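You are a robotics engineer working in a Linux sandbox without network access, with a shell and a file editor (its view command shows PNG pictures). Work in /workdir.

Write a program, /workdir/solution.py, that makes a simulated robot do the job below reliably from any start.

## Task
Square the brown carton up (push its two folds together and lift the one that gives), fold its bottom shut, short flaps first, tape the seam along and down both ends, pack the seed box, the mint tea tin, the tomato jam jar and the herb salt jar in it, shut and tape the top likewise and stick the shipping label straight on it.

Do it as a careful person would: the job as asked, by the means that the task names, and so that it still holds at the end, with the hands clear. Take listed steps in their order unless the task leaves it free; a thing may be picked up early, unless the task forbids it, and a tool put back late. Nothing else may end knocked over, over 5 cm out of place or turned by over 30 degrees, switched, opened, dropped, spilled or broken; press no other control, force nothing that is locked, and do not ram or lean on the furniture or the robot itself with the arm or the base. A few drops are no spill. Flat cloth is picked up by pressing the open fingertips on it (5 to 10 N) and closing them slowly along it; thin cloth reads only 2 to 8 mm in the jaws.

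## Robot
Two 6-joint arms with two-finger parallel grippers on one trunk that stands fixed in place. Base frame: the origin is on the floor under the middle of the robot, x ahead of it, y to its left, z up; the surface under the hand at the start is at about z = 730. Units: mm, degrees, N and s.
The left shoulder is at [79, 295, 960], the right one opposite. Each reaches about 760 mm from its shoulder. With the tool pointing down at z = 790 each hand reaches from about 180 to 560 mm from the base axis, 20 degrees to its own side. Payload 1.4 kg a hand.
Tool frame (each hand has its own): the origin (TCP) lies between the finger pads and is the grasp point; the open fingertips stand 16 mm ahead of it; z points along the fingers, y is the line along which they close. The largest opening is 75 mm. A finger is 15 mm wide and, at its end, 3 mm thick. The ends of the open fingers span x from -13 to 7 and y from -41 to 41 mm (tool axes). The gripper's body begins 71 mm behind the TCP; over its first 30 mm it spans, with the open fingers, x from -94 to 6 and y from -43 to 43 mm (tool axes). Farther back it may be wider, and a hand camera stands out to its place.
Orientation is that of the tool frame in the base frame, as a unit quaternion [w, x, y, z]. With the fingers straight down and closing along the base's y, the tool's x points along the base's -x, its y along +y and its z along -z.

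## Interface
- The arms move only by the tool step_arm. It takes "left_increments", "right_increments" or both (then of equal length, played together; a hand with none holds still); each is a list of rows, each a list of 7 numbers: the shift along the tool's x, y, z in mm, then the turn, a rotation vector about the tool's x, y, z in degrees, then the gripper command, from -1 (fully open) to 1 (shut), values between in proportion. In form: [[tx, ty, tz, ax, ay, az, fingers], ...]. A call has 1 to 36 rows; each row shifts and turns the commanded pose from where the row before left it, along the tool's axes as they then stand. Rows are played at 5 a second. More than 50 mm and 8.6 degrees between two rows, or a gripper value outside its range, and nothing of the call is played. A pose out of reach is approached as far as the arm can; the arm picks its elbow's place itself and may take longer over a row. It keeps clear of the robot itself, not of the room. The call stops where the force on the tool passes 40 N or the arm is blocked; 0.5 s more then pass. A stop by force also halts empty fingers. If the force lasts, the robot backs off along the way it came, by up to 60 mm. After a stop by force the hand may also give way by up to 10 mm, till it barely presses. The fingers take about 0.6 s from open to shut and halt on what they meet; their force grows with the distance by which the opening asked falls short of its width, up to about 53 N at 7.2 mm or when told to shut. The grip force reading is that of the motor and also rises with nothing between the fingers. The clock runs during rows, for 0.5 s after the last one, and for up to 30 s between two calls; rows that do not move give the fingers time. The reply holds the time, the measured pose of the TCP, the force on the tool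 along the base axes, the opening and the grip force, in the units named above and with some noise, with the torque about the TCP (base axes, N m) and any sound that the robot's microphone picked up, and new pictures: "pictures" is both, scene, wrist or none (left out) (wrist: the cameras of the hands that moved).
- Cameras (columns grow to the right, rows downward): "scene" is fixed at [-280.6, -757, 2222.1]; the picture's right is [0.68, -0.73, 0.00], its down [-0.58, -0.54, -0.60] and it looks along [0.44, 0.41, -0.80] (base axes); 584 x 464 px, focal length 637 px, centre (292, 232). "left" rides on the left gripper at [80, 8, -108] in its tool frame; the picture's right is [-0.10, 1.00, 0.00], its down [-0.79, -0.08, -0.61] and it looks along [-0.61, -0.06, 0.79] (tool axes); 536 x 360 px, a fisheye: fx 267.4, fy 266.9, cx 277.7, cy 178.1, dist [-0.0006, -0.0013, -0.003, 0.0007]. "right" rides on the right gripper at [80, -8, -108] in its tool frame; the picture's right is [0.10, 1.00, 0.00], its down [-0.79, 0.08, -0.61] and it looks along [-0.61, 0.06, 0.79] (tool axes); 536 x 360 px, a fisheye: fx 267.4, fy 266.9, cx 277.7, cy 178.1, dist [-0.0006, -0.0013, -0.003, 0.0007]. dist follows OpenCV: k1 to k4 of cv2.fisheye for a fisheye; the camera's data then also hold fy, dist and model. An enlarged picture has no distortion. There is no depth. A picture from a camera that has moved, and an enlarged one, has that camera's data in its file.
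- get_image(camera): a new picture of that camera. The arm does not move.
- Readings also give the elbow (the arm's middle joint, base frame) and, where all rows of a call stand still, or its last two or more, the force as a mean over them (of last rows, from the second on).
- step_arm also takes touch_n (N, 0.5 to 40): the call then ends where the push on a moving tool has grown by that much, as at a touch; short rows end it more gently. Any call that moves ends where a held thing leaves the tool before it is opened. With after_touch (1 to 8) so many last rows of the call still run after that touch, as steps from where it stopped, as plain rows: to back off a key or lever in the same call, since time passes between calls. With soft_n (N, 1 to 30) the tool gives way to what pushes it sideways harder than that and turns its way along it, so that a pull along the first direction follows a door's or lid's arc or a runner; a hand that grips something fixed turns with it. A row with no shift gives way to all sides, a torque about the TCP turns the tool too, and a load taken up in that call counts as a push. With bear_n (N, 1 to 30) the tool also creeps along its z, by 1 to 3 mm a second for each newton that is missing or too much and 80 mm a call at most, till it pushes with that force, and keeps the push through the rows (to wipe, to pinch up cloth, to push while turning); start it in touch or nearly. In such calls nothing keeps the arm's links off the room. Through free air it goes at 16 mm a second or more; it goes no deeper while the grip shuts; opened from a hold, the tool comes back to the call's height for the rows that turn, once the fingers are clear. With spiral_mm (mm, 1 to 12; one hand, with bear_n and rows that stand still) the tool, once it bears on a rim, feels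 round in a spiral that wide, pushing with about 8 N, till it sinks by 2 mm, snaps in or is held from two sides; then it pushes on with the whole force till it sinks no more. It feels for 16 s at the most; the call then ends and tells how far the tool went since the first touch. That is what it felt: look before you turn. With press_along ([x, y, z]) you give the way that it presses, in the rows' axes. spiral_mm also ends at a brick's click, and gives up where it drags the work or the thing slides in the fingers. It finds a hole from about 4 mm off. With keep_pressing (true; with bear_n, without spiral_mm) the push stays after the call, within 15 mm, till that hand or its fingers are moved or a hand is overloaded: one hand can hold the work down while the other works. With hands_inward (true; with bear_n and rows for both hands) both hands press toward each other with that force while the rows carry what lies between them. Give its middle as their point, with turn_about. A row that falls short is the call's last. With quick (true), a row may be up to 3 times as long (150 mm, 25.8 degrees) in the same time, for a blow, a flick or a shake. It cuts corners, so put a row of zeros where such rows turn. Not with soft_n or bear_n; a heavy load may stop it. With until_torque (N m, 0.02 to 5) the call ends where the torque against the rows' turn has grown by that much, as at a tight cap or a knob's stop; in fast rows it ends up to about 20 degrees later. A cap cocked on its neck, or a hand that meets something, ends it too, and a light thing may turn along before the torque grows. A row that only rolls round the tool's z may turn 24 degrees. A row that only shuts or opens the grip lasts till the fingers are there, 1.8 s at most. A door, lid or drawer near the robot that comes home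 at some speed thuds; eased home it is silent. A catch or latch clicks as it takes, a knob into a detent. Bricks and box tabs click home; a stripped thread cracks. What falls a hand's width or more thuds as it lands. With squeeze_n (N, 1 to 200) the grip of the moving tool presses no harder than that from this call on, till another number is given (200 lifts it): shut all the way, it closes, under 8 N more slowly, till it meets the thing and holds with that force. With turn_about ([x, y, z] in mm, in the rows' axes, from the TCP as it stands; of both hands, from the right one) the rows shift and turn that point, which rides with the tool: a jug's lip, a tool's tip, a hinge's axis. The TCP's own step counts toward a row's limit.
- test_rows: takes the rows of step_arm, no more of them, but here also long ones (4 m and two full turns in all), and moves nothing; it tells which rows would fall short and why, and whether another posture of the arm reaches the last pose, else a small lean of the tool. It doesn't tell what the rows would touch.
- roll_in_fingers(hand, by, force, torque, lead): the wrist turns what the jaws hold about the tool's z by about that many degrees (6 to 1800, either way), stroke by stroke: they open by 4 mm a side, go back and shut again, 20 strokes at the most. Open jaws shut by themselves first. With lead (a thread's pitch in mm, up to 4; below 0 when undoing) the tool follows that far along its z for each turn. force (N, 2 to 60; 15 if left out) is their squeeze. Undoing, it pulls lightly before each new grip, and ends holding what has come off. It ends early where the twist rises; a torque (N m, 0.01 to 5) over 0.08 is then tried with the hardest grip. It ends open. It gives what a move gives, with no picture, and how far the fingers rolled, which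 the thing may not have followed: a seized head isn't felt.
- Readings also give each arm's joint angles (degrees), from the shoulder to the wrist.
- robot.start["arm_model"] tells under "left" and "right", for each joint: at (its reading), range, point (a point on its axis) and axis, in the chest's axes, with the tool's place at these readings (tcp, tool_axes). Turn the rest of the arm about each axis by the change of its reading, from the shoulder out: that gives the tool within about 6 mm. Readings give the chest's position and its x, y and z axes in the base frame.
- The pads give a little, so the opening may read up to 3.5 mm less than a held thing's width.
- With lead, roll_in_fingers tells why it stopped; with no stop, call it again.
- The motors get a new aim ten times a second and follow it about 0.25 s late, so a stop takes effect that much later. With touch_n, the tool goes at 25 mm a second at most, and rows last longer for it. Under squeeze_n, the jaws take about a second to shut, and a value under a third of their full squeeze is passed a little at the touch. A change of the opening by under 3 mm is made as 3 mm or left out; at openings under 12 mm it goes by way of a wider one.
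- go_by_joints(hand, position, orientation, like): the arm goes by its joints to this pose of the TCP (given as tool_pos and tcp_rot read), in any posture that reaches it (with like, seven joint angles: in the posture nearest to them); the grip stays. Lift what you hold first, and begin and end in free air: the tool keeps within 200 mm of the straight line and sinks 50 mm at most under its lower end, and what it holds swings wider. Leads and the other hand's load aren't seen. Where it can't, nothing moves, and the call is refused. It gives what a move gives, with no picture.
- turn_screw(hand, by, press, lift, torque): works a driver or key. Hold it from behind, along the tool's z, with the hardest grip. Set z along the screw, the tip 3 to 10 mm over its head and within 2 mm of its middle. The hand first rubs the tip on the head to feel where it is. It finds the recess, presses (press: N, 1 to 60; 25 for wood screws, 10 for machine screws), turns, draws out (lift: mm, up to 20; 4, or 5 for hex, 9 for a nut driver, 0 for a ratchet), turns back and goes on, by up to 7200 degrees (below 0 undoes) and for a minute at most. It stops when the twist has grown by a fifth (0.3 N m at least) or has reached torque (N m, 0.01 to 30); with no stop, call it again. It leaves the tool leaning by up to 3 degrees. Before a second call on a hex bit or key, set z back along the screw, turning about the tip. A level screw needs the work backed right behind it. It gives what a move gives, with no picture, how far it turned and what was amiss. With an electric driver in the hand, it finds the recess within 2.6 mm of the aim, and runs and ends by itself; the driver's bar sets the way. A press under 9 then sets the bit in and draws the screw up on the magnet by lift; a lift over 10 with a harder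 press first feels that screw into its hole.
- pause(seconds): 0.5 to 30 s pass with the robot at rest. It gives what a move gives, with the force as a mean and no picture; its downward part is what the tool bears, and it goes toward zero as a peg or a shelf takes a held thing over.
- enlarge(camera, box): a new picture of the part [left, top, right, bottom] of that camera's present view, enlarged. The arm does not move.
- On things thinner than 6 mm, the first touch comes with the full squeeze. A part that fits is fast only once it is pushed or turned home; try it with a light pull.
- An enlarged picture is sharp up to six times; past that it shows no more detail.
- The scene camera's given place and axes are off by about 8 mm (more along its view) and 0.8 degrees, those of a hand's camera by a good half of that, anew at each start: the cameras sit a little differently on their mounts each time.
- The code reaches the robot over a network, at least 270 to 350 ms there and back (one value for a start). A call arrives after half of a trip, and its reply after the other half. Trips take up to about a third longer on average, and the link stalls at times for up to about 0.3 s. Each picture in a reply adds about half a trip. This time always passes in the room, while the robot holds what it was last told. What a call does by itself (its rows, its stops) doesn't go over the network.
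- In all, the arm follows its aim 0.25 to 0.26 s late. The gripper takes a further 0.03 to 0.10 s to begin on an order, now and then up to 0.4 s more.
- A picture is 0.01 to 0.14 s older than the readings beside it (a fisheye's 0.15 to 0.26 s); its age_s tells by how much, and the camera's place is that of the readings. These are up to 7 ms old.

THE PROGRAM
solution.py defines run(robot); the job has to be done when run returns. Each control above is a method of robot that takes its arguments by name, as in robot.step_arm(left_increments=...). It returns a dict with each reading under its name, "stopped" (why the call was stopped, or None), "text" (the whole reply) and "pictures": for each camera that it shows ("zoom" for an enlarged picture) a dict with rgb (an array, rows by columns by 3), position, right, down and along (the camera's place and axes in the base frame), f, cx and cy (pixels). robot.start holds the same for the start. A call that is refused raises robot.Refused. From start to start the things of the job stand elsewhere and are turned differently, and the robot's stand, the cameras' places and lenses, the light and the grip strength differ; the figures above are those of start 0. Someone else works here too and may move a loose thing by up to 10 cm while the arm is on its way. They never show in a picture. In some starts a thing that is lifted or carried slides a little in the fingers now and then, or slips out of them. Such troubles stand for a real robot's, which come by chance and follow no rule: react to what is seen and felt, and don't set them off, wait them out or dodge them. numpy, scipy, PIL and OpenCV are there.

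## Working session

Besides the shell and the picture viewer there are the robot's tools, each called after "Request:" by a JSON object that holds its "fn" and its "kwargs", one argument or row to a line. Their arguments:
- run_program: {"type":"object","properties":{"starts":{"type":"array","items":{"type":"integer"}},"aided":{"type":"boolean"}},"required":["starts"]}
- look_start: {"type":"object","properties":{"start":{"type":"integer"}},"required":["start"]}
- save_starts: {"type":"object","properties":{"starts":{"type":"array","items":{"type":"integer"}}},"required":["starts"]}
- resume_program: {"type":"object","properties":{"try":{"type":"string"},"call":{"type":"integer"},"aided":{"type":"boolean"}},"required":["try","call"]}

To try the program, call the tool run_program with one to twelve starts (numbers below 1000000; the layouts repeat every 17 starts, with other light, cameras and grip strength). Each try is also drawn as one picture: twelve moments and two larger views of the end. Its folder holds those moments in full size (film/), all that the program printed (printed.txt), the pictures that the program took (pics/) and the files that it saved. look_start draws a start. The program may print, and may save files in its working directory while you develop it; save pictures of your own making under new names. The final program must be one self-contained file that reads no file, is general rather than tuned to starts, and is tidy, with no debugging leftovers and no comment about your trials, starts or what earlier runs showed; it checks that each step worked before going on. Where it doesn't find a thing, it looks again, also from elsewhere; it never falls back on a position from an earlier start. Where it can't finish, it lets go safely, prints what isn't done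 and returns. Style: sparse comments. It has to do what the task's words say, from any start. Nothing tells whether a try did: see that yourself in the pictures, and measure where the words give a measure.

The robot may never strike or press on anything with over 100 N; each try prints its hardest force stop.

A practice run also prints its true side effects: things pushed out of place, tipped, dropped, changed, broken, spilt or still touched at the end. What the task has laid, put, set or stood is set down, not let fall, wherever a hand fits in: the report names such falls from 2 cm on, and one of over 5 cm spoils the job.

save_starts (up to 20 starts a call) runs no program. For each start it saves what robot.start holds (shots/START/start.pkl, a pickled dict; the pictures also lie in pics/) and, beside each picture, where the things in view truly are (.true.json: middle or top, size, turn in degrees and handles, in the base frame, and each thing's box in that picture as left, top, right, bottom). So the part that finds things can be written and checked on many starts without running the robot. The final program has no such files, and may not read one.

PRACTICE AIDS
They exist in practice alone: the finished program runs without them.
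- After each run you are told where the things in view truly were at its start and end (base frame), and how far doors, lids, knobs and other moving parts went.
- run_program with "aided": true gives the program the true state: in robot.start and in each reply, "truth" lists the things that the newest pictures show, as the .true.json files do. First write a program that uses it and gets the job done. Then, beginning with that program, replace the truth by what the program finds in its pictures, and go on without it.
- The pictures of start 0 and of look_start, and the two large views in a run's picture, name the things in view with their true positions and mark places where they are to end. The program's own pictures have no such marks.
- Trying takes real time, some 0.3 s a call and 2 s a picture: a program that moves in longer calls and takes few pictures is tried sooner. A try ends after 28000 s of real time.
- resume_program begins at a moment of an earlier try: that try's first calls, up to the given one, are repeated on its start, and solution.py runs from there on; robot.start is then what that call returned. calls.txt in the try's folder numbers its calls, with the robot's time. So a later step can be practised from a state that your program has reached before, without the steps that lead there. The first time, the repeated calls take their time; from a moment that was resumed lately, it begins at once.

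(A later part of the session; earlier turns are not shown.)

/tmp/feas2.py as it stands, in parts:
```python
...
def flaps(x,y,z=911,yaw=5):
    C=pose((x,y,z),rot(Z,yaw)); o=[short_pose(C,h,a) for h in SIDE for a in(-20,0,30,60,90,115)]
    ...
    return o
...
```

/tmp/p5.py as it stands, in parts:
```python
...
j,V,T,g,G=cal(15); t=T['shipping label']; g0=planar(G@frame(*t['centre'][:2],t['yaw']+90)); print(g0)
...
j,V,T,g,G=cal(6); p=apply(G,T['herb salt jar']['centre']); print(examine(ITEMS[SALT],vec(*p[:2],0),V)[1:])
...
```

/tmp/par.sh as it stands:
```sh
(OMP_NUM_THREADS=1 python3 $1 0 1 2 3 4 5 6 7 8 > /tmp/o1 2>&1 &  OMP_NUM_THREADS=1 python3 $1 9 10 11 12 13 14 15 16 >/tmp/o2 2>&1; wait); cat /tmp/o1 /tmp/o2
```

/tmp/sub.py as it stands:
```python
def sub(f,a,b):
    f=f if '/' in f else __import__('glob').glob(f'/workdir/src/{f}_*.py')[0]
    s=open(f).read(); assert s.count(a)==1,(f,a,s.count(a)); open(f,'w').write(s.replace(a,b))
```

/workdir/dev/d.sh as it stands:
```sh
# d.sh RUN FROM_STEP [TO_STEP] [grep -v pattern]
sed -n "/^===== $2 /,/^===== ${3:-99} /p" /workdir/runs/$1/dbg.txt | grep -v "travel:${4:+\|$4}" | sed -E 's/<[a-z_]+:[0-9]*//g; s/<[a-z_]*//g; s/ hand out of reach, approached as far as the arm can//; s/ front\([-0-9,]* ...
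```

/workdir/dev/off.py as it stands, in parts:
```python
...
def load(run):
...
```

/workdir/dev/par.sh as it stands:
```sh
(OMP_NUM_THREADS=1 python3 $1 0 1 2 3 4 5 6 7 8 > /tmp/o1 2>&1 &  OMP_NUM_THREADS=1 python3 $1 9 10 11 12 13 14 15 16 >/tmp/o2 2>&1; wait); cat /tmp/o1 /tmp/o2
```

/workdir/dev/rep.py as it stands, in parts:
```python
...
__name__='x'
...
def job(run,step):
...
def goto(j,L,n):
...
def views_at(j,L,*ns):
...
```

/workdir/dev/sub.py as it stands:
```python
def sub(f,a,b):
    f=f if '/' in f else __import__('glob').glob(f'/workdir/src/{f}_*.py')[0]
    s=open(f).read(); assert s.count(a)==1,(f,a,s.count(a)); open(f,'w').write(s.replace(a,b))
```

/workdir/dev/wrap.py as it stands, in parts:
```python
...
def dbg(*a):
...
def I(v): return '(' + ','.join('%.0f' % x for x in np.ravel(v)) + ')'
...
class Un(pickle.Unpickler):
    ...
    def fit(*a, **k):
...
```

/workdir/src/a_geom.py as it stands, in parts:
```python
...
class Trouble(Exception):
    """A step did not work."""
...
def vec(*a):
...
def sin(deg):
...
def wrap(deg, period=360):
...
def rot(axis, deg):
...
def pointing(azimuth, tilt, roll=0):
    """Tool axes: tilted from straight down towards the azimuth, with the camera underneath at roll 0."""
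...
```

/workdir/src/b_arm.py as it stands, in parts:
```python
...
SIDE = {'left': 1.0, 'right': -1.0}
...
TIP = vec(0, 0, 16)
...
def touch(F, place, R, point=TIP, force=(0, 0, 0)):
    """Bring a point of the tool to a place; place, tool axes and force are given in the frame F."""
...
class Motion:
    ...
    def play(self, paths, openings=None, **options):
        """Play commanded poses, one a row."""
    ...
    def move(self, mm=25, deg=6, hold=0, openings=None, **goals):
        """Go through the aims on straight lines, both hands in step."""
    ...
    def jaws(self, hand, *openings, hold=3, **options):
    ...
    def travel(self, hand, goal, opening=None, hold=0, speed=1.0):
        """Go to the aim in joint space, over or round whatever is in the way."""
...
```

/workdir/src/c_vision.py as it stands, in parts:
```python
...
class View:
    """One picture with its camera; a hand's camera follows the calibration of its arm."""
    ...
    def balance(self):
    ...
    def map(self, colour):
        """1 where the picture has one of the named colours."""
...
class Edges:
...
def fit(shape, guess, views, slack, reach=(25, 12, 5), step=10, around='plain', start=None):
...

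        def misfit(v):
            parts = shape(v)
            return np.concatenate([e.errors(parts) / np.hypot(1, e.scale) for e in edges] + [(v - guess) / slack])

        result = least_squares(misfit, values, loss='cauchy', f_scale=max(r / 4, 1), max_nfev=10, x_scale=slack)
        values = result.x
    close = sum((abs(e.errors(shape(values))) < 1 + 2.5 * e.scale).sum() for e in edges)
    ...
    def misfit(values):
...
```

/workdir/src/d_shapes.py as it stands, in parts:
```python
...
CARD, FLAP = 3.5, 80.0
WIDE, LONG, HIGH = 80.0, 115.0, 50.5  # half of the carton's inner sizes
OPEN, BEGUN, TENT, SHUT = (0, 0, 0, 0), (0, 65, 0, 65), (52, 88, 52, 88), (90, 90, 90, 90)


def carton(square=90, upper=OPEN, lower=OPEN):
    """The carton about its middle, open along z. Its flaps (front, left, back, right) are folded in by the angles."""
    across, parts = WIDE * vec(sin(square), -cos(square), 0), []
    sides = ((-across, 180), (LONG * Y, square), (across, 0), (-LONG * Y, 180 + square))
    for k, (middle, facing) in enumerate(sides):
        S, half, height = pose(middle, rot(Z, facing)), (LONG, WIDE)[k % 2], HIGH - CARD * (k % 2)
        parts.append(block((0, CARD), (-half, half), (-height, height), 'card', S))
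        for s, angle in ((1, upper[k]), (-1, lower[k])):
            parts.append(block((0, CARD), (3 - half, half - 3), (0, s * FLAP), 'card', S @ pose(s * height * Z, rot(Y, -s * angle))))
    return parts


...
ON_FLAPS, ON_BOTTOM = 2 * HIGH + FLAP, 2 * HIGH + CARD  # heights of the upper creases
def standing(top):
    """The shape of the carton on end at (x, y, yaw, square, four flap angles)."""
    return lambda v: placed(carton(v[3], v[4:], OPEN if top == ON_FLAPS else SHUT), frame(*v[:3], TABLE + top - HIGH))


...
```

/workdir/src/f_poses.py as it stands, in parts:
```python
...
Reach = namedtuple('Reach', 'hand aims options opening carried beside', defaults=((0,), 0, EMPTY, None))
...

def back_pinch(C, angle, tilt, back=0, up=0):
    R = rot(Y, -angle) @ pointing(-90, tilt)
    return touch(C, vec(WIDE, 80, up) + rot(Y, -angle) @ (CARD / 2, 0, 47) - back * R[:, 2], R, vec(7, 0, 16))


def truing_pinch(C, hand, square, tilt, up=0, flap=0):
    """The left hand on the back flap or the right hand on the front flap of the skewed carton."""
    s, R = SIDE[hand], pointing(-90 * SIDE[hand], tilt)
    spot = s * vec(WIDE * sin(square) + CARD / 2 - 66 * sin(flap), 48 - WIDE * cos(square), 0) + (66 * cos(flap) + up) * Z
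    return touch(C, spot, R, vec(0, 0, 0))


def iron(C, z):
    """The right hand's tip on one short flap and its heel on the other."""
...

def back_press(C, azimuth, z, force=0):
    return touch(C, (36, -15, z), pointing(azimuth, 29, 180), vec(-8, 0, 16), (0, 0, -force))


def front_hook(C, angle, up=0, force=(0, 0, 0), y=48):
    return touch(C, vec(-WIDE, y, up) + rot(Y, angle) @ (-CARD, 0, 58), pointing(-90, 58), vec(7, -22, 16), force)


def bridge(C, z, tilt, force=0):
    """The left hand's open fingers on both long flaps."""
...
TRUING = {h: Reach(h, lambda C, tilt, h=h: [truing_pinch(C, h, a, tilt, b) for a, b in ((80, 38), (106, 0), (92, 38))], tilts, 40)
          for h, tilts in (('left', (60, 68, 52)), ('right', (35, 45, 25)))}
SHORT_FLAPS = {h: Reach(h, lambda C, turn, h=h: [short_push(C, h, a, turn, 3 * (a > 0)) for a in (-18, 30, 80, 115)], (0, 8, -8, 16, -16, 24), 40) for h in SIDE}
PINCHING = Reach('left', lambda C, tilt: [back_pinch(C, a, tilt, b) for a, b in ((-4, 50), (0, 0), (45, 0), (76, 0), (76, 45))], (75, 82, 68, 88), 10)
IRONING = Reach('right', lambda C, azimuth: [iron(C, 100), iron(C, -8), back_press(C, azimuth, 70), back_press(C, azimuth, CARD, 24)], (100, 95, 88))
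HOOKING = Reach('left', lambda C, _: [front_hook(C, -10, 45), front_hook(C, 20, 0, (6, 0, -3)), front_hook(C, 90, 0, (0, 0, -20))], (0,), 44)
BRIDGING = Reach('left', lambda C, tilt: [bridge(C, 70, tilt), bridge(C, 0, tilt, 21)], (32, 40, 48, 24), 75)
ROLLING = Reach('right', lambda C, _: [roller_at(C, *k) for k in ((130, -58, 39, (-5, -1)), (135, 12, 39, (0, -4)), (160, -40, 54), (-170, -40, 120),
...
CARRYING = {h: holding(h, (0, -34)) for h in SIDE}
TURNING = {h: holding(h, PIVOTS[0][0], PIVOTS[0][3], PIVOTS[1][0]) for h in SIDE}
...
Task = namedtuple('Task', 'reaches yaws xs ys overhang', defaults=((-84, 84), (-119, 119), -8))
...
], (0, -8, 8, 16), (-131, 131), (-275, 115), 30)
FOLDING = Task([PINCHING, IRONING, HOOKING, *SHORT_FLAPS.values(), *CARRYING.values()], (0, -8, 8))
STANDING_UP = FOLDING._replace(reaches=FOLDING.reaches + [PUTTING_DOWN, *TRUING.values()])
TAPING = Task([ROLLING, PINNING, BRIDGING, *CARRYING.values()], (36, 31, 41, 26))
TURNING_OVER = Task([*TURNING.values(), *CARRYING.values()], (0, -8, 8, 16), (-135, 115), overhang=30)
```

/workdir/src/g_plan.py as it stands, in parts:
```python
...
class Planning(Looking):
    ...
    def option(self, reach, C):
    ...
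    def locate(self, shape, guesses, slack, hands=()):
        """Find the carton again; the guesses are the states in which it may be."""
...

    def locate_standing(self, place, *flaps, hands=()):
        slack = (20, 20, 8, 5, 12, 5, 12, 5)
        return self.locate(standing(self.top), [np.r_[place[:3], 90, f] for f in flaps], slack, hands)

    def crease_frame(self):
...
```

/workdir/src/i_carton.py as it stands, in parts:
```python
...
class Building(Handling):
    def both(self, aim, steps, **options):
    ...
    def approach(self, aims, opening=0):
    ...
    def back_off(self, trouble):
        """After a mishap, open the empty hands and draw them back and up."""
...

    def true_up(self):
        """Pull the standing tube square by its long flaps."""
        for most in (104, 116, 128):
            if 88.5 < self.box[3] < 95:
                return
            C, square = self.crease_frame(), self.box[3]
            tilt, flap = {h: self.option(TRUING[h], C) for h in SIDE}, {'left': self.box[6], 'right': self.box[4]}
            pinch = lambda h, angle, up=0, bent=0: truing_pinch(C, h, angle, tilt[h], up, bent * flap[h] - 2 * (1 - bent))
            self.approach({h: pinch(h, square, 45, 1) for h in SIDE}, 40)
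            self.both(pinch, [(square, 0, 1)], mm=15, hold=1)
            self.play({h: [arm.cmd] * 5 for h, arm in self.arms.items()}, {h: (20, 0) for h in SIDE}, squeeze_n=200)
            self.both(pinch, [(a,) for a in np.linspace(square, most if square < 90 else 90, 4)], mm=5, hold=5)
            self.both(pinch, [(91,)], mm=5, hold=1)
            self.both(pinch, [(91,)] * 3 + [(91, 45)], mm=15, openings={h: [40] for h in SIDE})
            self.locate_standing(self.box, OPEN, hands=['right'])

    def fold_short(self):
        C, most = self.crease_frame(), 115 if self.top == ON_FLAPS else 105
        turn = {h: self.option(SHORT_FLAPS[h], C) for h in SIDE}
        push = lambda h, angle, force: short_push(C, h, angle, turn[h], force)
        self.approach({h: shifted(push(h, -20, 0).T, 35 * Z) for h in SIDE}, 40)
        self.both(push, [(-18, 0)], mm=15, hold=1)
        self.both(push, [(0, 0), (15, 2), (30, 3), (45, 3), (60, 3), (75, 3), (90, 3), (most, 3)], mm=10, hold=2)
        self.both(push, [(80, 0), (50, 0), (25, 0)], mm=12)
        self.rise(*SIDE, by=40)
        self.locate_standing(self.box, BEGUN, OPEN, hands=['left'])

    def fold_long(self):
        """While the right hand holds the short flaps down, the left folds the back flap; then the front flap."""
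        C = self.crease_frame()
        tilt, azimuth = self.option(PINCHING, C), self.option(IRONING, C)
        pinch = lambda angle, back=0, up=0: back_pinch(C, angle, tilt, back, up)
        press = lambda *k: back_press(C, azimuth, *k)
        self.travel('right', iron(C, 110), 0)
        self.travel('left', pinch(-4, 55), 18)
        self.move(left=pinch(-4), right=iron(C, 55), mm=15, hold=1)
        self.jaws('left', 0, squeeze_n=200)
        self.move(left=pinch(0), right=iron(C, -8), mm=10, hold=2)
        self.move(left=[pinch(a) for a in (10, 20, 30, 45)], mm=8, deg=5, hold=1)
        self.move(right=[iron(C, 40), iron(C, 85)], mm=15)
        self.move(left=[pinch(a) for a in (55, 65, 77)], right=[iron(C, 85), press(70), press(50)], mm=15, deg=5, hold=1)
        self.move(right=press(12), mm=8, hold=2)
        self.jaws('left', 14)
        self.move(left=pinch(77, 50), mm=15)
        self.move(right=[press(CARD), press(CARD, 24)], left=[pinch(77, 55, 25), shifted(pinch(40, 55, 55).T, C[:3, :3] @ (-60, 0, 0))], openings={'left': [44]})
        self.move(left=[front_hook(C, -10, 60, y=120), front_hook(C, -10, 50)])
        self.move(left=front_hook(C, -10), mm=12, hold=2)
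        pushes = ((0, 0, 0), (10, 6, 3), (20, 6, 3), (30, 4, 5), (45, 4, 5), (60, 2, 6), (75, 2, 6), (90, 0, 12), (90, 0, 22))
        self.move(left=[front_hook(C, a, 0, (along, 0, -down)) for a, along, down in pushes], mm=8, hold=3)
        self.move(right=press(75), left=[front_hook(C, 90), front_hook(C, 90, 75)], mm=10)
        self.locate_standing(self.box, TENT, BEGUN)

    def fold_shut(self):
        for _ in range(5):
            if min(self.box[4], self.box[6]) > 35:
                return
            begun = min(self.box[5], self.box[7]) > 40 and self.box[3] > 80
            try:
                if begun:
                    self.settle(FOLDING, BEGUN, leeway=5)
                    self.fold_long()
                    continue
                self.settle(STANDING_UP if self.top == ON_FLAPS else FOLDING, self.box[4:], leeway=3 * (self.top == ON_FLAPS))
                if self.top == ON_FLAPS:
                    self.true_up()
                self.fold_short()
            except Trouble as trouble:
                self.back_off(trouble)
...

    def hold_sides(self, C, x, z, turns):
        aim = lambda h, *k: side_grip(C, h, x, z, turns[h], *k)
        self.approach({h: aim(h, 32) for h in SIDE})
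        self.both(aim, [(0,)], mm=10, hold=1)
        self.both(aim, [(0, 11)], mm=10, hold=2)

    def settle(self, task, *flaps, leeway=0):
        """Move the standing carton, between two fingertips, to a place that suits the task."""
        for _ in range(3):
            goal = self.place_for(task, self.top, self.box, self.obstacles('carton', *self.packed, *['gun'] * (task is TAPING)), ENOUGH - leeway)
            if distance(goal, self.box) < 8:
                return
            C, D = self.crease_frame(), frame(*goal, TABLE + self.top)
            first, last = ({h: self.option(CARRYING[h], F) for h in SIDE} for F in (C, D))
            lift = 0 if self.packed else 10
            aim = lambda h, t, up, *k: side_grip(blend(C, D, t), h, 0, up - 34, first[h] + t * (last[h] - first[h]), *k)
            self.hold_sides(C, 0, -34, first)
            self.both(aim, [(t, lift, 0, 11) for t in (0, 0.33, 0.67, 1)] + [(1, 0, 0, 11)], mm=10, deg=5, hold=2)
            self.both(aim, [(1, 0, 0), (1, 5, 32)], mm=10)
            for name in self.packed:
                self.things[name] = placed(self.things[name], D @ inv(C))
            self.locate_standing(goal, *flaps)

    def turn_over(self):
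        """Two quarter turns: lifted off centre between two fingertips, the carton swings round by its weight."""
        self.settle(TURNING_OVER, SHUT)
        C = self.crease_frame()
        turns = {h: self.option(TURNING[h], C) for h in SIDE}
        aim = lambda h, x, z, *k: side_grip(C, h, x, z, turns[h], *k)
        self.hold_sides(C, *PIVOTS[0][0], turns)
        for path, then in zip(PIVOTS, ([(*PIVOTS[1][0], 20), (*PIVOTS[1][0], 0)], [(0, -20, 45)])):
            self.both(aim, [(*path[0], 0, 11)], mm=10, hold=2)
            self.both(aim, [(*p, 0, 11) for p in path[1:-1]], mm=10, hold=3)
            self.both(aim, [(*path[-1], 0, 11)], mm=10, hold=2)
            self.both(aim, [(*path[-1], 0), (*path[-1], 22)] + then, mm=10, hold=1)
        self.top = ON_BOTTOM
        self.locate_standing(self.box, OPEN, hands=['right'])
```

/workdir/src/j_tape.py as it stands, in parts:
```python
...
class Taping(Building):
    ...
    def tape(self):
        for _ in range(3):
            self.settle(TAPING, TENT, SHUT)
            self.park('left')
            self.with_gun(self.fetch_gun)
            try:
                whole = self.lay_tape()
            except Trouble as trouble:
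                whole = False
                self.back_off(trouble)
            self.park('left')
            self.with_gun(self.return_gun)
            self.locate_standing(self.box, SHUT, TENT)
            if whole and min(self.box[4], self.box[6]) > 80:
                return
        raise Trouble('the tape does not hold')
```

```bash
cd /workdir; W=130 sh dev/d.sh 063_start13 3 4 'fit \|hold_sides\|park\|settle\|true_up\|place_for' | tail -22;  W=130 sh dev/d.sh 062_start7 3 4 'fit \|hold_sides\|park\|settle\|true_up\|place_for' | tail -24; grep -n "front_hook\|def \|ff\b" runs/045_start4/solution.py | head -5
```

```text
  178 t526 fold_long:1653 L(348,-100,925) f(-7,10,33) w45 
  179 t531 fold_long:1654 R(414,-147,988) f(-0,1,-2) w0 L(378,-97,993) f(0,-0,-2) w44 
BOX (443,-135,5,91,12,89,51,88) true (446,-142,861) yaw5 sq91 (51,16,9,-1,88,0,86,0)
option left 75
option right 88
  189 t565 fold_long:1640 L(519,-51,962) f(-1,1,1) w18 R(413,-70,977) f(2,-2,13) w0 
  190 t567 fold_long:1641 L(519,-51,962) f(0,0,1) w0 
!! stopped in row 7 (right hand): the force on the tool passed its limit at 56 N (the readings are from after the stop); the comma
  191 t569 fold_long:1642 L(517,-49,958) f(-2,1,-0) w0 R(429,-66,959) f(0,-0,6) w2 
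  192 t570 back_off:1520 L(517,-50,958) f(-3,1,0) w20 R(429,-67,958) f(2,0,1) w20 
  193 t572 back_off:1521 L(518,-12,1020) f(0,0,-1) w20 R(427,-94,1032) f(-0,0,-1) w20 
BOX (410,-137,7,90,24,65,-20,56) true (408,-144,861) yaw6 sq90 (51,4,25,5,87,1,87,-0)
option left 68
option right 88
  203 t601 fold_long:1640 L(485,-51,965) f(-4,2,-1) w17 R(381,-75,967) f(1,-2,8) w0 
  204 t603 fold_long:1641 L(487,-52,966) f(-3,1,-0) w0 
!! stopped in row 8 (right hand): the force on the tool passed its limit at 43 N (the readings are from after the stop); the comma
  205 t605 fold_long:1642 L(481,-50,962) f(-0,-0,0) w0 R(395,-70,931) f(-1,-1,1) w0 
  206 t607 back_off:1520 L(481,-50,961) f(2,-0,0) w20 R(397,-70,933) f(-1,-0,2) w20 
  207 t609 back_off:1521 L(478,-14,1029) f(-1,-1,-1) w20 R(398,-97,1013) f(0,0,-1) w20 
BOX (443,-137,10,89,44,88,52,88) true (444,-144,861) yaw10 sq90 (51,4,44,1,87,1,87,-1)
===== 4 tape the bottom call 213
      pic 107 (392,-145,861) yaw0 sq87 (-5,0,-0,1,0,-0,0,0)
  108 t366 fold_short:1606 L(380,-89,896) f(-0,-1,4) w40 R(379,-204,894) f(-1,1,3) w40 
      pic 109 (393,-144,861) yaw3 sq88 (-5,0,-2,1,104,-0,109,0)
  110 t370 fold_short:1607 L(384,-51,959) f(3,-3,0) w40 R(381,-246,958) f(2,-1,1) w40 
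      pic 111 (393,-144,861) yaw3 sq88 (-5,0,-2,1,56,-0,59,0)
  112 t372 rise:368 L(388,-54,1003) f(-3,2,-1) w40 R(384,-245,997) f(-1,1,-1) w40 
BOX (381,-146,2,88,-0,117,-5,70) true (393,-144,861) yaw3 sq88 (-5,0,-2,1,56,-0,59,0)
option left 75
  121 t402 fold_long:1618 L(462,-63,966) f(-4,2,-1) w18 R(356,-84,968) f(0,-0,2) w0 
  122 t404 fold_long:1619 L(463,-63,966) f(-1,1,2) w3 
  123 t407 fold_long:1620 L(459,-64,967) f(4,-0,2) w3 R(355,-81,910) f(-1,-2,6) w0 
  124 t411 fold_long:1621 L(420,-65,949) f(1,0,1) w3 
  125 t413 fold_long:1622 R(361,-81,998) f(0,-0,-1) w0 
  126 t417 fold_long:1623 L(404,-67,923) f(-0,-1,2) w3 R(410,-151,968) f(-0,0,1) w0 
  127 t419 fold_long:1624 R(409,-150,932) f(-1,0,3) w0 
  128 t421 fold_long:1625 L(405,-66,923) f(-1,0,1) w14 
  129 t423 fold_long:1626 L(393,-19,923) f(1,-1,-3) w14 
  130 t426 fold_long:1627 R(403,-152,912) f(2,1,21) w0 L(358,-16,1024) f(-1,0,-2) w44 
  131 t429 fold_long:1628 L(306,-102,1024) f(-2,1,0) w44 
  132 t431 fold_long:1629 L(307,-104,975) f(0,0,1) w44 
  133 t438 fold_long:1631 L(367,-105,928) f(-5,9,27) w44 
  134 t443 fold_long:1632 R(410,-154,986) f(0,-0,-1) w0 L(382,-104,996) f(-0,-1,-2) w44 
BOX (384,-148,-0,88,48,94,55,88) true (397,-146,861) yaw0 sq88 (53,0,46,1,89,-0,89,0)
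===== 4 tape the bottom call 136
10:def vec(*a):
14:def unit(v):
19:def rot(axis, deg):
23:def rotvec(R):
27:def from_rotvec(v):
```

```bash
cd /workdir; python3 - <<'E'
exec(open('/tmp/sub.py').read())
sub('c',"""        def misfit(v):
            parts = shape(v)
            return np.concatenate([e.errors(parts) / np.hypot(1, e.scale) for e in edges] + [(v - guess) / slack])

        result = least_squares(misfit, values, loss='cauchy', f_scale=max(r / 4, 1), max_nfev=10, x_scale=slack)""","""        def misfit(v):
            parts, k = shape(v), max(r / 4, 1)
            errors = np.concatenate([e.errors(parts) / np.hypot(1, e.scale) for e in edges])
            return np.r_[np.sign(errors) * k * np.sqrt(np.log1p((errors / k) ** 2)), k * (v - guess) / slack]

        result = least_squares(misfit, values, max_nfev=10, x_scale=slack)""")
E
cat > /tmp/h1.py <<'E'
exec(open('/workdir/dev/rep.py').read())
import re
cases=[]
for run in ('062_start4','062_start7','062_start15','063_start4','063_start2','063_start13'):
    lines=open(f'/workdir/runs/{run}/dbg.txt').read().splitlines(); j,L=job(run,1); last=0
    for i,l in enumerate(lines):
        m=re.match(r'\s+(\d+) t\d+ (\S+)',l)
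        if m and not m[2].startswith('travel') : last=int(m[1])
        m2=re.match(r'\s+pic (\d+)',l)
        if m2: last=int(m2[1])
        if l.startswith('BOX') and l.split()[1].count(',')==7:
            nxt=next((int(re.match(r'\s+(\d+) t',k)[1]) for k in lines[i:] if re.match(r'\s+(\d+) t',k)),len(L)+1)
            ns=[n for n in range(last+1,nxt) if L[n-1][2].get('pictures')]
            V=views_at(j,L,*ns); T={}
            for n in range(ns[-1]):
                for t in L[n][2].get('truth',[]): T[t['name']]=t
            f,b,lw=(T['brown carton'+n] for n in ('',' back wall',' left wall')); c=(vec(*f['centre'])+b['centre'])/2
            fl=[t['now'] for n,t in sorted(T.items()) if 'flap' in n]; top=ON_FLAPS if c[2]>830 else ON_BOTTOM
            up=[fl[2],fl[4],fl[0],fl[6]] if top==ON_FLAPS else [fl[1],fl[5],fl[3],fl[7]]
            for v in V: v.arm=None if v.arm is None else True
            cases.append((run,ns,top,np.r_[c[:2],wrap(f['yaw']+90,180),lw['now'],up],eval(l.split()[1]),[v.__dict__ for v in V]))
            print(run,ns,top,I(cases[-1][3]),l.split()[1])
for c in cases:
    for d in c[5]:
        d['rgb']=d['rgb'].astype(np.uint8)
pickle.dump(cases,open('/tmp/cases.pkl','wb'))
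E
python3 /tmp/h1.py; ls -la /tmp/cases.pkl
```

```text
062_start4 [114, 116] 181.0 (384,-152,-6,86,0,0,-5,1) (384,-158,-7,86,2,-0,-5,-4)
062_start4 [133, 135] 181.0 (383,-152,-6,93,1,0,-4,1) (384,-153,-7,93,2,1,-4,6)
062_start4 [152, 154] 181.0 (382,-151,-6,91,0,0,-4,1) (383,-152,-7,91,2,3,-4,4)
062_start4 [163, 164] 181.0 (378,-132,1,84,0,0,-4,1) (379,-134,0,84,2,1,-4,-0)
062_start7 [91, 93] 181.0 (344,-136,1,87,-0,0,-5,0) (332,-137,1,87,2,1,-5,-0)
062_start7 [102, 103] 181.0 (392,-145,0,87,-0,0,-5,0) (380,-147,-0,87,2,2,-6,-1)
062_start7 [115, 116, 118] 181.0 (393,-144,3,88,-2,56,-5,59) (381,-146,2,88,-0,117,-5,70)
062_start7 [137, 138] 181.0 (397,-146,0,88,46,89,53,89) (384,-148,-0,88,48,94,55,88)
062_start7 [147] 181.0 (394,-146,33,88,46,89,53,89) (381,-148,32,89,49,88,55,88)
062_start7 [204] 181.0 (401,-144,35,88,90,90,90,90) (389,-147,34,89,87,90,90,90)
062_start7 [219, 221] 104.5 (402,-141,35,88,1,-0,1,1) (389,-144,35,93,-0,2,2,1)
062_start15 [101, 103] 181.0 (397,-156,-7,87,0,0,-5,0) (397,-151,-6,87,1,0,-6,-4)
062_start15 [115, 116, 118] 181.0 (400,-156,-5,88,0,57,-5,58) (398,-152,-4,88,1,67,-5,65)
062_start15 [137] 181.0 (406,-162,-9,88,45,89,53,89) (405,-155,-8,88,46,100,53,88)
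062_start15 [146] 181.0 (416,-172,30,88,45,89,53,89) (415,-166,31,89,47,88,54,88)
063_start4 [90, 91, 93] 181.0 (424,-134,2,86,0,-0,-5,0) (422,-139,1,86,2,-0,-4,-8)
063_start4 [103, 104, 106] 181.0 (423,-134,2,92,1,-0,-4,0) (422,-137,1,92,1,2,-4,1)
063_start4 [115, 116, 118] 181.0 (423,-134,1,90,1,58,-4,58) (420,-142,0,92,-0,66,-6,65)
063_start4 [138, 139, 141] 181.0 (449,-127,-4,91,4,88,51,86) (448,-131,-5,91,5,117,52,88)
063_start4 [161, 162, 164, 166] 181.0 (512,-67,8,91,4,87,36,84) (512,-72,6,91,5,68,36,65)
063_start4 [175, 176, 178] 181.0 (526,-178,-6,88,0,84,41,89) (524,-183,-6,90,1,65,-20,65)
063_start4 [187, 188] 181.0 (456,-129,8,88,1,84,41,88) (456,-134,6,89,2,69,42,73)
063_start4 [207, 208, 210] 181.0 (512,-79,20,89,11,86,46,88) (513,-83,18,90,9,90,49,88)
063_start4 [219, 220, 222, 224] 181.0 (512,-184,-4,88,6,85,46,88) (508,-189,-5,88,8,58,46,60)
063_start4 [233, 234] 181.0 (458,-129,7,88,7,85,46,88) (457,-134,4,88,8,66,47,66)
063_start4 [255, 256, 258, 260] 181.0 (512,-74,25,89,16,86,50,88) (515,-75,25,90,10,291,54,88)
063_start2 [99, 100, 102] 181.0 (466,-146,-1,86,0,-0,-6,0) (468,-136,1,88,1,-1,15,-6)
063_start2 [111, 112] 181.0 (436,-160,-1,86,0,-0,-6,0) (439,-148,1,86,2,-1,24,-16)
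063_start2 [122, 123, 125] 181.0 (450,-160,-6,86,-1,-0,-6,0) (453,-147,-4,86,0,-0,-7,0)
063_start2 [135, 136, 138] 181.0 (464,-149,-11,84,-1,-1,-6,0) (466,-136,-10,85,-1,0,-6,1)
063_start2 [148, 149, 151] 181.0 (466,-140,-9,91,-0,0,-6,0) (467,-128,-8,92,-2,1,-6,-0)
063_start2 [160, 161, 163] 181.0 (466,-138,-10,90,-0,57,-6,58) (467,-128,-9,89,1,66,-6,65)
063_start2 [172, 173] 181.0 (452,-146,0,89,-0,57,-6,58) (453,-134,1,88,1,66,-7,65)
063_start2 [192, 193, 195] 181.0 (476,-217,-20,92,1,44,-5,58) (480,-203,-18,91,3,65,-6,65)
063_start2 [204, 205] 181.0 (438,-160,-1,92,1,44,-5,58) (440,-147,0,91,3,65,-7,65)
063_start2 [224, 225, 227] 181.0 (467,-222,-19,91,1,57,-5,58) (471,-209,-17,91,3,310,-6,65)
063_start2 [236, 237] 181.0 (438,-160,-1,91,1,57,-5,58) (439,-148,0,90,3,66,-7,65)
063_start2 [256, 257] 181.0 (459,-229,-22,92,1,46,-5,58) (456,-212,-16,87,16,88,78,88)
063_start2 [266, 267] 181.0 (446,-159,-6,93,-1,46,-5,58) (447,-146,-4,92,1,65,-7,65)
063_start2 [286, 287, 289] 181.0 (424,-223,3,89,-1,57,-15,58) (429,-212,4,90,-0,67,-16,65)
063_start13 [118, 119, 120, 122] 181.0 (384,-141,1,86,-0,0,-5,0) (383,-134,2,86,0,2,-5,-1)
063_start13 [132, 133, 134, 136] 181.0 (386,-143,1,89,0,0,-5,0) (384,-136,3,88,3,1,-7,-1)
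063_start13 [146, 147, 148, 150] 181.0 (384,-144,2,91,-0,0,-5,0) (384,-137,3,91,1,2,-6,-0)
063_start13 [159, 160, 161, 163] 181.0 (384,-146,2,90,-0,60,-5,58) (383,-139,2,90,2,64,-6,65)
063_start13 [182, 183, 184, 186] 181.0 (446,-142,5,91,9,88,51,86) (443,-135,5,91,12,89,51,88)
063_start13 [196, 197, 198, 200] 181.0 (408,-144,6,90,25,87,51,87) (410,-137,7,90,24,65,-20,56)
063_start13 [210, 211, 212, 214] 181.0 (444,-144,10,90,44,87,51,87) (443,-137,10,89,44,88,52,88)
063_start13 [223, 224, 225] 181.0 (433,-149,35,90,44,87,50,87) (433,-143,36,90,45,88,52,88)
063_start13 [263, 264, 265] 181.0 (436,-152,35,90,90,90,90,90) (435,-144,36,89,90,90,88,90)
063_start13 [278, 279, 280] 181.0 (426,-157,16,90,90,90,90,90) (426,-150,16,89,88,90,88,90)
063_start13 [295, 296, 297, 299] 104.5 (428,-156,17,90,5,1,2,1) (427,-148,18,90,6,3,3,2)
063_start13 [308, 309] 104.5 (424,-234,9,90,5,1,2,1) (424,-226,10,90,8,4,3,2)
-rw-r--r-- 1 agent agent 969285330 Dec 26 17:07 /tmp/cases.pkl
```

```bash
cd /workdir; cat > /tmp/h0.py <<'E'
import pickle,numpy as np
c=pickle.load(open('/tmp/cases.pkl','rb'))
for k in c:
    for d in k[5]:
        for n in ('image','hsv'): d.pop(n,None)
        d['maps']={}; d['seen']=d['seen'].astype(np.uint8)
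pickle.dump(c,open('/tmp/cases.pkl','wb'))
E
python3 /tmp/h0.py; cat > /tmp/h2.py <<'E'
exec(open('/workdir/dev/off.py').read())
cases=pickle.load(open('/tmp/cases.pkl','rb'))
def mk(d):
    v=View.__new__(View); v.__dict__=dict(d); v.maps={}; v.rgb=v.rgb.astype(np.float32); v.seen=v.seen.astype(np.float32); v.balance(); return v
H={'O':(0,0,-5,0),'B':(0,58,-5,58),'H':(0,87,50,87),'T':(46,87,50,87),'S':(90,90,90,90)}
I=lambda v:','.join('%.0f'%x for x in v)
if __name__=='__main__':
  rng=np.random.default_rng(0); t=time.time()
  for i in range(int(sys.argv[1]),len(cases),int(sys.argv[2])):
    run,ns,top,true,est,ds=cases[i]; V=[mk(d) for d in ds]
    g=vec(*est[:3])+rng.normal(0,1,3)*(5,5,2)
    F={k:fit(standing(top),np.r_[g,90,f],V,(20,20,8,5,6,3,6,3)) for k,f in H.items()}
    b=max(F,key=lambda k:F[k].quality*F[k].points)
    print(i,len(V),I(true[3:]),'|',b,I(F[b].values[:3]-est[:3]),I(F[b].values[3:]),'|',*['%s%.0f/%d'%(k,100*f.quality,f.points) for k,f in F.items()],flush=True)
  print(time.time()-t)
E
(OMP_NUM_THREADS=1 python3 /tmp/h2.py 0 4 > /tmp/o1 2>&1 &  OMP_NUM_THREADS=1 python3 /tmp/h2.py 1 4 >/tmp/o2 2>&1; wait); cat /tmp/o1 /tmp/o2 | sort -n
```

```text
0 2 86,0,0,-5,1 | O -0,0,0 86,2,-0,-5,-2 | O84/255 B76/227 H50/160 T50/151 S62/152
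1 2 93,1,0,-4,1 | O 0,0,0 93,2,0,-4,1 | O90/261 B76/214 H50/157 T50/147 S63/147
4 2 87,-0,0,-5,0 | O -0,0,-0 87,10,1,-5,0 | O81/311 B76/231 H55/166 T47/130 S53/130
5 2 87,-0,0,-5,0 | O -0,-0,-0 87,2,1,-5,-0 | O95/229 B86/178 H68/135 T66/125 S70/126
8 1 88,46,89,53,89 | T -0,-0,-0 89,48,87,55,87 | O45/78 B53/81 H71/112 T95/121 S88/106
9 1 88,90,90,90,90 | S -0,0,0 89,87,90,90,90 | O47/79 B55/86 H68/105 T83/106 S98/116
12 3 88,0,57,-5,58 | B 0,0,0 88,1,58,-5,58 | O70/260 B92/281 H67/207 T58/186 S73/201
13 1 88,45,89,53,89 | T 0,0,0 88,46,87,53,87 | O56/88 B62/92 H76/103 T96/118 S81/96
16 3 92,1,-0,-4,0 | O 0,0,-0 92,1,2,-4,1 | O87/293 B79/243 H54/162 T52/153 S59/153
17 3 90,1,58,-4,58 | B 0,0,0 92,-0,58,-6,58 | O73/230 B75/238 H62/184 T53/151 S63/158
20 3 88,0,84,41,89 | H -1,-1,-0 90,2,88,41,88 | O48/150 B67/188 H86/248 T74/199 S88/189
21 2 88,1,84,41,88 | H 1,1,0 88,1,88,43,87 | O51/106 B64/127 H83/162 T78/151 S82/137
22.617421627044678
24 2 88,7,85,46,88 | H -0,-0,0 88,8,87,47,87 | O41/89 B49/102 H73/149 T70/140 S67/122
24.339173555374146
25 4 89,16,86,50,88 | H 0,0,-0 89,10,87,54,87 | O47/224 B52/232 H67/275 T64/260 S65/273
28 3 86,-1,-0,-6,0 | O -0,-0,-0 86,0,-0,-7,0 | O95/316 B84/268 H59/206 T55/184 S67/177
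29 3 84,-1,-1,-6,0 | O -0,0,0 85,-1,0,-6,0 | O84/267 B78/244 H53/177 T44/145 S58/163
32 2 89,-0,57,-6,58 | B 0,0,0 88,1,58,-7,58 | O72/156 B86/176 H57/130 T51/114 S67/120
33 3 92,1,44,-5,58 | B -0,0,0 91,3,58,-6,58 | O76/198 B84/207 H70/187 T60/149 S69/152
36 2 91,1,57,-5,58 | B -0,0,0 90,3,58,-7,58 | O78/156 B92/170 H71/133 T63/113 S71/119
37 2 92,1,46,-5,58 | B 8,-3,-4 91,3,58,-6,58 | O75/117 B82/119 H64/98 T56/75 S71/85
40 4 86,-0,0,-5,0 | O -0,-0,-0 86,0,2,-5,-1 | O94/516 B81/397 H58/286 T50/227 S59/221
41 4 89,0,0,-5,0 | O 0,-0,-0 88,3,1,-7,-1 | O85/448 B77/342 H55/249 T52/219 S58/218
44 4 91,9,88,51,86 | H 0,0,-1 91,11,87,51,87 | O56/265 B65/284 H80/362 T76/331 S65/257
45 4 90,25,87,51,87 | T -2,0,-1 90,26,87,53,87 | O44/215 B63/271 H82/324 T83/322 S65/235
48 3 90,90,90,90,90 | S 1,0,0 89,90,90,92,90 | O46/184 B52/219 H73/244 T81/236 S89/253
49 3 90,90,90,90,90 | S 0,0,0 89,88,90,88,90 | O41/178 B52/198 H71/247 T74/242 S87/262
```

```bash
cd /workdir; W=200 sh dev/d.sh 063_start2 2 4 'fit \|hold_sides\|park' | sed -n '8,42p'; (OMP_NUM_THREADS=1 sh /tmp/par.sh /tmp/pl1.py) 2>&1 | tail -20
```

```text
  92 t292 stand_up:1597 L(465,-137,1015) f(0,-0,1) w3 
  93 t294 stand_up:1598 L(466,-137,1017) f(0,-0,1) w24 
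  94 t297 stand_up:1599 L(531,-139,976) f(-5,2,0) w24 
  95 t299 stand_up:1600 L(531,-139,976) f(-5,3,-0) w44 
  96 t301 stand_up:1601 L(529,-79,1012) f(2,-1,-1) w44 
BOX (468,-136,1,88,1,-1,15,-6) true (466,-146,861) yaw-1 sq86 (-6,1,0,1,-0,-0,0,0)
===== 3 fold the bottom shut call 101
place_for (440,-150,0)
option left 0
option right -8
option left 0
option right -8
  107 t337 settle:1693 L(439,-33,881) f(-2,10,3) w0 R(445,-267,880) f(-0,-7,2) w0 
  108 t339 settle:1694 L(444,6,881) f(2,-2,-1) w0 R(449,-306,884) f(-3,1,-0) w0 
BOX (439,-148,1,86,2,-1,24,-16) true (436,-160,861) yaw-1 sq86 (-6,2,0,0,-0,-0,0,0)
place_for (439,-148,1)
option left 68
option right 35
  115 t362 true_up:1614 L(487,-117,965) f(-4,2,0) w40 R(360,-183,965) f(1,-0,0) w40 
  116 t364 true_up:1615 L(487,-119,964) f(-2,1,-0) w0 R(362,-182,966) f(1,-0,1) w3 
  117 t369 true_up:1616 L(514,-93,970) f(2,-2,1) w0 R(361,-207,966) f(-2,2,0) w3 
  118 t370 true_up:1617 L(518,-111,974) f(-5,4,-0) w0 R(358,-191,965) f(3,-3,6) w3 
  119 t373 true_up:1618 L(520,-112,1019) f(-4,3,-1) w40 R(358,-189,1008) f(-3,0,-2) w40 
BOX (453,-147,-4,86,0,-0,-7,0) true (450,-160,861) yaw-6 sq86 (-6,1,-1,0,-0,-0,0,0)
option left 68
option right 35
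  128 t401 true_up:1614 L(536,-123,970) f(4,-1,3) w40 R(371,-174,965) f(3,0,1) w40 
  129 t404 true_up:1615 L(535,-122,972) f(-3,2,-0) w0 R(371,-174,965) f(0,0,-0) w2 
  130 t408 true_up:1616 L(532,-86,974) f(6,-3,2) w0 R(370,-214,965) f(-3,2,-0) w2 
  131 t410 true_up:1617 L(534,-117,973) f(-4,4,-0) w0 R(368,-181,965) f(2,-2,2) w2 
  132 t413 true_up:1618 L(523,-111,1017) f(-2,2,0) w40 R(369,-180,1010) f(-2,-0,-1) w40 
BOX (466,-136,-10,85,-1,0,-6,1) true (464,-149,861) yaw-11 sq84 (-6,1,-1,1,-1,-0,0,0)
option left 68
option right 35
  141 t442 true_up:1614 L(520,-108,962) f(-4,2,2) w40 R(379,-154,965) f(3,0,0) w40 
0 e 220 455,-15,8:8 440,-75,8:8 410,-90,36:8 410,-90,16:8 410,-90,8:8 485,-120,0:8 470,-120,36:8 | way: ['toma'] t15
1 e 230 425,-150,0:8 425,-165,0:8 410,-165,31:8 410,-165,16:8 410,-165,8:8 425,-195,-8:8 395,-180,26:8 | way: ['seed', 'toma'] t6
2 e 330 485,-135,0:8 440,-150,0:8 500,-120,41:8 500,-120,16:8 470,-165,8:8 485,-165,0:8 485,-135,36:8 | way: ['toma'] t13
3 e 180 425,-60,-8:7 440,-75,8:8 410,-90,36:8 410,-90,16:8 395,-105,8:8 485,-135,0:8 440,-135,31:8 | way: ['seed'] t19
4 e 230 410,-137,0:8 410,-150,0:8 395,-150,31:8 395,-150,16:8 395,-150,8:8 425,-195,-8:8 395,-180,26:8 | way: ['seed', 'toma'] t5
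5 e 330 510,-87,0:8 440,-135,0:8 500,-120,41:8 500,-120,16:8 470,-165,8:8 485,-165,0:8 485,-135,36:8 | way: [] t13
6 e 330 470,-75,8:8 440,-135,0:8 500,-120,41:8 500,-120,16:8 470,-165,8:8 485,-165,0:8 485,-135,36:8 | way: ['toma'] t11
7 e 230 410,-165,0:8 425,-165,0:8 410,-165,31:8 410,-165,16:8 410,-165,8:8 425,-195,-8:8 395,-180,26:8 | way: ['seed', 'toma'] t6
8 e 275 460,-137,0:8 440,-150,0:8 440,-150,36:8 440,-150,16:8 440,-150,8:8 485,-150,0:8 485,-135,36:8 | way: ['seed', 'toma'] t5
9 e 280 453,-174,2:8 425,-165,0:8 440,-195,31:8 440,-195,16:8 440,-195,8:8 440,-195,-8:8 440,-150,31:8 | way: ['seed'] t7
10 e 180 380,-240,-8:3 425,-165,0:8 410,-165,31:8 410,-195,16:8 380,-195,8:8 395,-210,-8:5 395,-180,26:8 | way: ['seed'] t24
11 e 330 510,-87,0:8 440,-135,0:8 500,-120,41:8 500,-120,16:8 470,-165,8:8 485,-165,0:8 485,-135,36:8 | way: ['toma'] t12
12 e 280 460,-37,0:8 440,-75,8:8 440,-75,41:8 440,-75,16:8 425,-105,8:8 485,-135,0:8 485,-135,36:8 | way: ['toma', 'mint'] t11
13 e 130 425,-165,0:-0 425,-165,0:8 395,-165,31:8 395,-165,16:8 365,-180,8:8 425,-210,-8:8 395,-180,26:8 | way: ['mint'] t10
14 e 230 410,-210,0:8 425,-165,0:8 410,-165,31:8 410,-165,16:8 410,-165,8:8 425,-195,-8:8 395,-180,26:8 | way: ['seed', 'herb'] t10
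15 e 240 425,-90,16:8 425,-105,8:8 425,-105,36:8 425,-105,16:8 425,-105,8:8 485,-150,0:8 485,-135,36:8 | way: ['seed', 'toma'] t7
16 e 180 410,-150,-8:8 425,-165,0:8 410,-165,31:8 410,-165,16:8 410,-165,8:8 425,-195,-8:8 395,-180,26:8 | way: ['seed'] t7
```

```bash
cd /workdir; python3 - <<'E'
exec(open('/tmp/sub.py').read())
sub('d',"OPEN, BEGUN, TENT, SHUT = (0, 0, 0, 0), (0, 65, 0, 65), (52, 88, 52, 88), (90, 90, 90, 90)",
"STAGES = OPEN, BEGUN, HALF, TENT, SHUT = (0, 0, -3, 0), (0, 58, -3, 58), (0, 87, 50, 87), (47, 87, 50, 87), (90, 90, 90, 90)")
sub('d',"def carton(square=90, upper=OPEN, lower=OPEN):","def carton(square=90, upper=(0, 0, 0, 0), lower=(0, 0, 0, 0)):")
sub('d',"OPEN if top == ON_FLAPS else SHUT), frame","[90 * (top == ON_BOTTOM)] * 4), frame")
sub('f','''def back_pinch(C, angle, tilt, back=0, up=0):
    R = rot(Y, -angle) @ pointing(-90, tilt)
    return touch(C, vec(WIDE, 80, up) + rot(Y, -angle) @ (CARD / 2, 0, 47) - back * R[:, 2], R, vec(7, 0, 16))
''','''def long_pinch(C, side, angle, tilt, back=0, up=0):
    """The left hand on the end of the back flap (side 1) or of the front flap (side -1)."""
    fold = rot(Y, -side * angle)
    R = fold @ pointing(-90, tilt)
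    return touch(C, vec(side * WIDE, 80, up) + fold @ (side * CARD / 2, 0, 47) - back * R[:, 2], R, vec(7, 0, 16))
''')
sub('f','''def back_press(C, azimuth, z, force=0):
    return touch(C, (36, -15, z), pointing(azimuth, 29, 180), vec(-8, 0, 16), (0, 0, -force))


def front_hook(C, angle, up=0, force=(0, 0, 0), y=48):
    return touch(C, vec(-WIDE, y, up) + rot(Y, angle) @ (-CARD, 0, 58), pointing(-90, 58), vec(7, -22, 16), force)
''','''def back_press(C, azimuth, z, force=0):
    return touch(C, (30, -25, z), pointing(azimuth, 29, 180), vec(-8, 0, 16), (0, 0, -force))


def spread(C, hand, tilt, x, up=0, force=0):
    """A fingertip inside the back flap (left hand) or the front flap (right hand)."""
    s = SIDE[hand]
    return touch(C, (s * x, 5 * s, 58 + up), pointing(-90 * s, tilt), TIP, (s * force, 0, 0))
''')
sub('f',"""PINCHING = Reach('left', lambda C, tilt: [back_pinch(C, a, tilt, b) for a, b in ((-4, 50), (0, 0), (45, 0), (76, 0), (76, 45))], (75, 82, 68, 88), 10)
IRONING = Reach('right', lambda C, azimuth: [iron(C, 100), iron(C, -8), back_press(C, azimuth, 70), back_press(C, azimuth, CARD, 24)], (100, 95, 88))
HOOKING = Reach('left', lambda C, _: [front_hook(C, -10, 45), front_hook(C, 20, 0, (6, 0, -3)), front_hook(C, 90, 0, (0, 0, -20))], (0,), 44)
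""","""PINCHING = {s: Reach('left', lambda C, tilt, s=s: [long_pinch(C, s, a, tilt, b) for a, b in ((-4, 50), (0, 0), (45, 0), (78, 0), (78, 45))], (75, 82, 68, 88), 10) for s in (1, -1)}
IRONING = Reach('right', lambda C, azimuth: [iron(C, 100), iron(C, -8), back_press(C, azimuth, 80), back_press(C, azimuth, CARD, 10)], (100, 95, 88))
SPREADING = {h: Reach(h, lambda C, tilt, h=h: [spread(C, h, tilt, 55, 45), spread(C, h, tilt, 92, 0, 3)], tilts) for h, tilts in (('left', (48, 55, 40)), ('right', (25, 35, 15)))}
""")
sub('f',"FOLDING = Task([PINCHING, IRONING, HOOKING, *SHORT","FOLDING = Task([*PINCHING.values(), IRONING, *SHORT")
sub('f',"TURNING_OVER = Task([*TURNING.values(), *CARRYING.values()], (0, -8, 8, 16), (-135, 115), overhang=30)",
"TURNING_OVER = Task([*TURNING.values(), *CARRYING.values()], (0, -8, 8, 16), (-135, 115), overhang=30)\nOPENING_OUT = Task([*SPREADING.values(), *CARRYING.values()], (0, -8, 8, 16))")
sub('g','''    def locate_standing(self, place, *flaps, hands=()):
        slack = (20, 20, 8, 5, 12, 5, 12, 5)
        return self.locate(standing(self.top), [np.r_[place[:3], 90, f] for f in flaps], slack, hands)
''','''    def locate_standing(self, place, *stages, hands=()):
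        guesses = [np.r_[place[:3], 90, flaps] for flaps in stages] or [np.r_[place[:3], self.box[3:]]]
        return self.locate(standing(self.top), guesses, (20, 20, 8, 5, 6, 3, 6, 3), hands)
''')
s=open('src/i_carton.py').read()
a,b=s.index('    def true_up(self):'),s.index('    def fold_short(self):')
s=s[:a]+'''    def check_pinch(self, *hands):
        if min(map(self.width, hands)) < 1.2:
            raise Trouble('the fingers missed the flap')

    def true_up(self, most):
        """Pull the standing tube square by its long flaps."""
        C, square = self.crease_frame(), self.box[3]
        tilt = {h: self.option(TRUING[h], C) for h in SIDE}
        pinch = lambda h, angle, up=0: truing_pinch(C, h, angle, tilt[h], up, -2)
        self.approach({h: pinch(h, square, 45) for h in SIDE}, 44)
        self.both(pinch, [(square,)], mm=15, hold=1)
        self.play({h: [arm.cmd] * 5 for h, arm in self.arms.items()}, {h: (20, 0) for h in SIDE}, squeeze_n=200)
        self.check_pinch(*SIDE)
        self.both(pinch, [(a,) for a in np.linspace(square, most if square < 90 else 88, 4)], mm=5, hold=5)
        self.both(pinch, [(92,)], mm=5, hold=1)
        self.both(pinch, [(92,)] * 3 + [(92, 45)], mm=15, openings={h: [40] for h in SIDE})
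        self.locate_standing(self.box, OPEN, BEGUN, hands=['right'])

    def spread_flaps(self):
        """Bend the long flaps a little outwards, so that they leave room for the hand and for the short flaps."""
        self.settle(OPENING_OUT, leeway=2)
        C = self.crease_frame()
        tilt = {h: self.option(SPREADING[h], C) for h in SIDE}
        aim = lambda h, *k: spread(C, h, tilt[h], *k)
        self.approach({h: aim(h, 52, 50) for h in SIDE})
        self.both(aim, [(52,)], mm=15)
        self.both(aim, [(76,), (91, 0, 3)], mm=6, hold=4)
        self.both(aim, [(62,), (62, 50)], mm=12)
        self.locate_standing(self.box, (-4, 0, -4, 0))

'''+s[b:]
a,b=s.index('    def fold_long(self):'),s.index('    def hold_sides(')
s=s[:a]+'''    def fold_long(self):
        """The left hand folds the back flap, then the front flap; the right hand holds down what lies beneath."""
        C = self.crease_frame()
        tilt, azimuth = {s: self.option(PINCHING[s], C) for s in PINCHING}, self.option(IRONING, C)
        back, front = (lambda angle, *k, s=s: long_pinch(C, s, angle, tilt[s], *k) for s in (1, -1))
        press = lambda *k: back_press(C, azimuth, *k)
        if self.box[6] < 25:
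            self.travel('right', iron(C, 110), 0)
            self.travel('left', back(-4, 55), 44)
            self.move(left=back(-4), right=iron(C, 55), mm=15, hold=1)
            self.jaws('left', 20, 0, squeeze_n=200)
            self.check_pinch('left')
            self.move(left=back(0), right=iron(C, -8), mm=10, hold=2)
            self.move(left=[back(a) for a in (10, 20, 30, 45)], mm=8, deg=5, hold=1)
            self.move(right=[iron(C, 40), iron(C, 85)], mm=15)
            self.move(left=[back(a) for a in (55, 65, 78)], right=[iron(C, 85), press(70), press(50)], mm=15, deg=5, hold=1)
            self.move(right=press(14, 3), mm=8, hold=2)
            self.jaws('left', 14)
            self.move(left=back(78, 50), mm=15)
            self.move(right=press(CARD + 3, 9), left=[back(78, 58, 15), back(40, 60, 10), front(0, 60)], openings={'left': [44]}, deg=7.5)
        else:
            self.travel('right', press(85), 0)
            self.move(right=[press(45), press(14, 3), press(CARD + 3, 9)], mm=8)
            self.travel('left', front(0, 60), 44)
        self.move(left=front(0), mm=15, hold=2)
        self.jaws('left', 20, 0, squeeze_n=200)
        self.check_pinch('left')
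        self.move(left=[front(a) for a in (10, 20, 30, 40)], mm=8, deg=4, hold=2)
        self.move(right=[press(20), press(90)], mm=12)
        self.move(left=[front(a) for a in (52, 65, 80)], mm=8, deg=5, hold=4)
        self.move(left=front(60), deg=5, hold=2, openings={'left': (0, 0, 0, 16)})
        self.move(left=front(56, 55), mm=15)
        self.locate_standing(self.box, TENT, HALF, BEGUN, hands=['right'])

    def fold_shut(self):
        pulls = [104, 112, 120, 128] if self.top == ON_FLAPS else []
        for _ in range(10):
            square, front, left, back, right = self.box[3:]
            if min(front, back) > 33:
                return
            try:
                if min(left, right) > 40 and square > 83:
                    self.settle(FOLDING, leeway=3)
                    self.fold_long()
                elif pulls and not 87.5 < square < 95:
                    self.settle(STANDING_UP, leeway=2)
                    self.true_up(pulls.pop(0))
                else:
                    self.settle(FOLDING, leeway=2)
                    self.fold_short()
            except Trouble as trouble:
                self.back_off(trouble)
                self.locate_standing(self.box, *STAGES[:4], hands=['right'])
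        raise Trouble('the flaps do not stay folded')

'''+s[b:]
s=s.replace("def settle(self, task, *flaps, leeway=0):","def settle(self, task, leeway=0):").replace("self.locate_standing(goal, *flaps)","self.locate_standing(goal)").replace("self.settle(TURNING_OVER, SHUT)","self.settle(TURNING_OVER)")
open('src/i_carton.py','w').write(s)
sub('j',"self.settle(TAPING, TENT, SHUT)","self.settle(TAPING)")
sub('f',"""    spot = s * vec(WIDE * sin(square) + CARD / 2 - 66 * sin(flap), 48""","""    spot = s * vec(WIDE * sin(square) + CARD / 2 - 66 * sin(flap), 48""")
E
grep -n "foot = blend" src/f_poses.py
```

```text
50:    foot = blend(start @ pose((HIGH + FLAP, 0, 0)), end @ pose((-61, 0, 0)), way)
```

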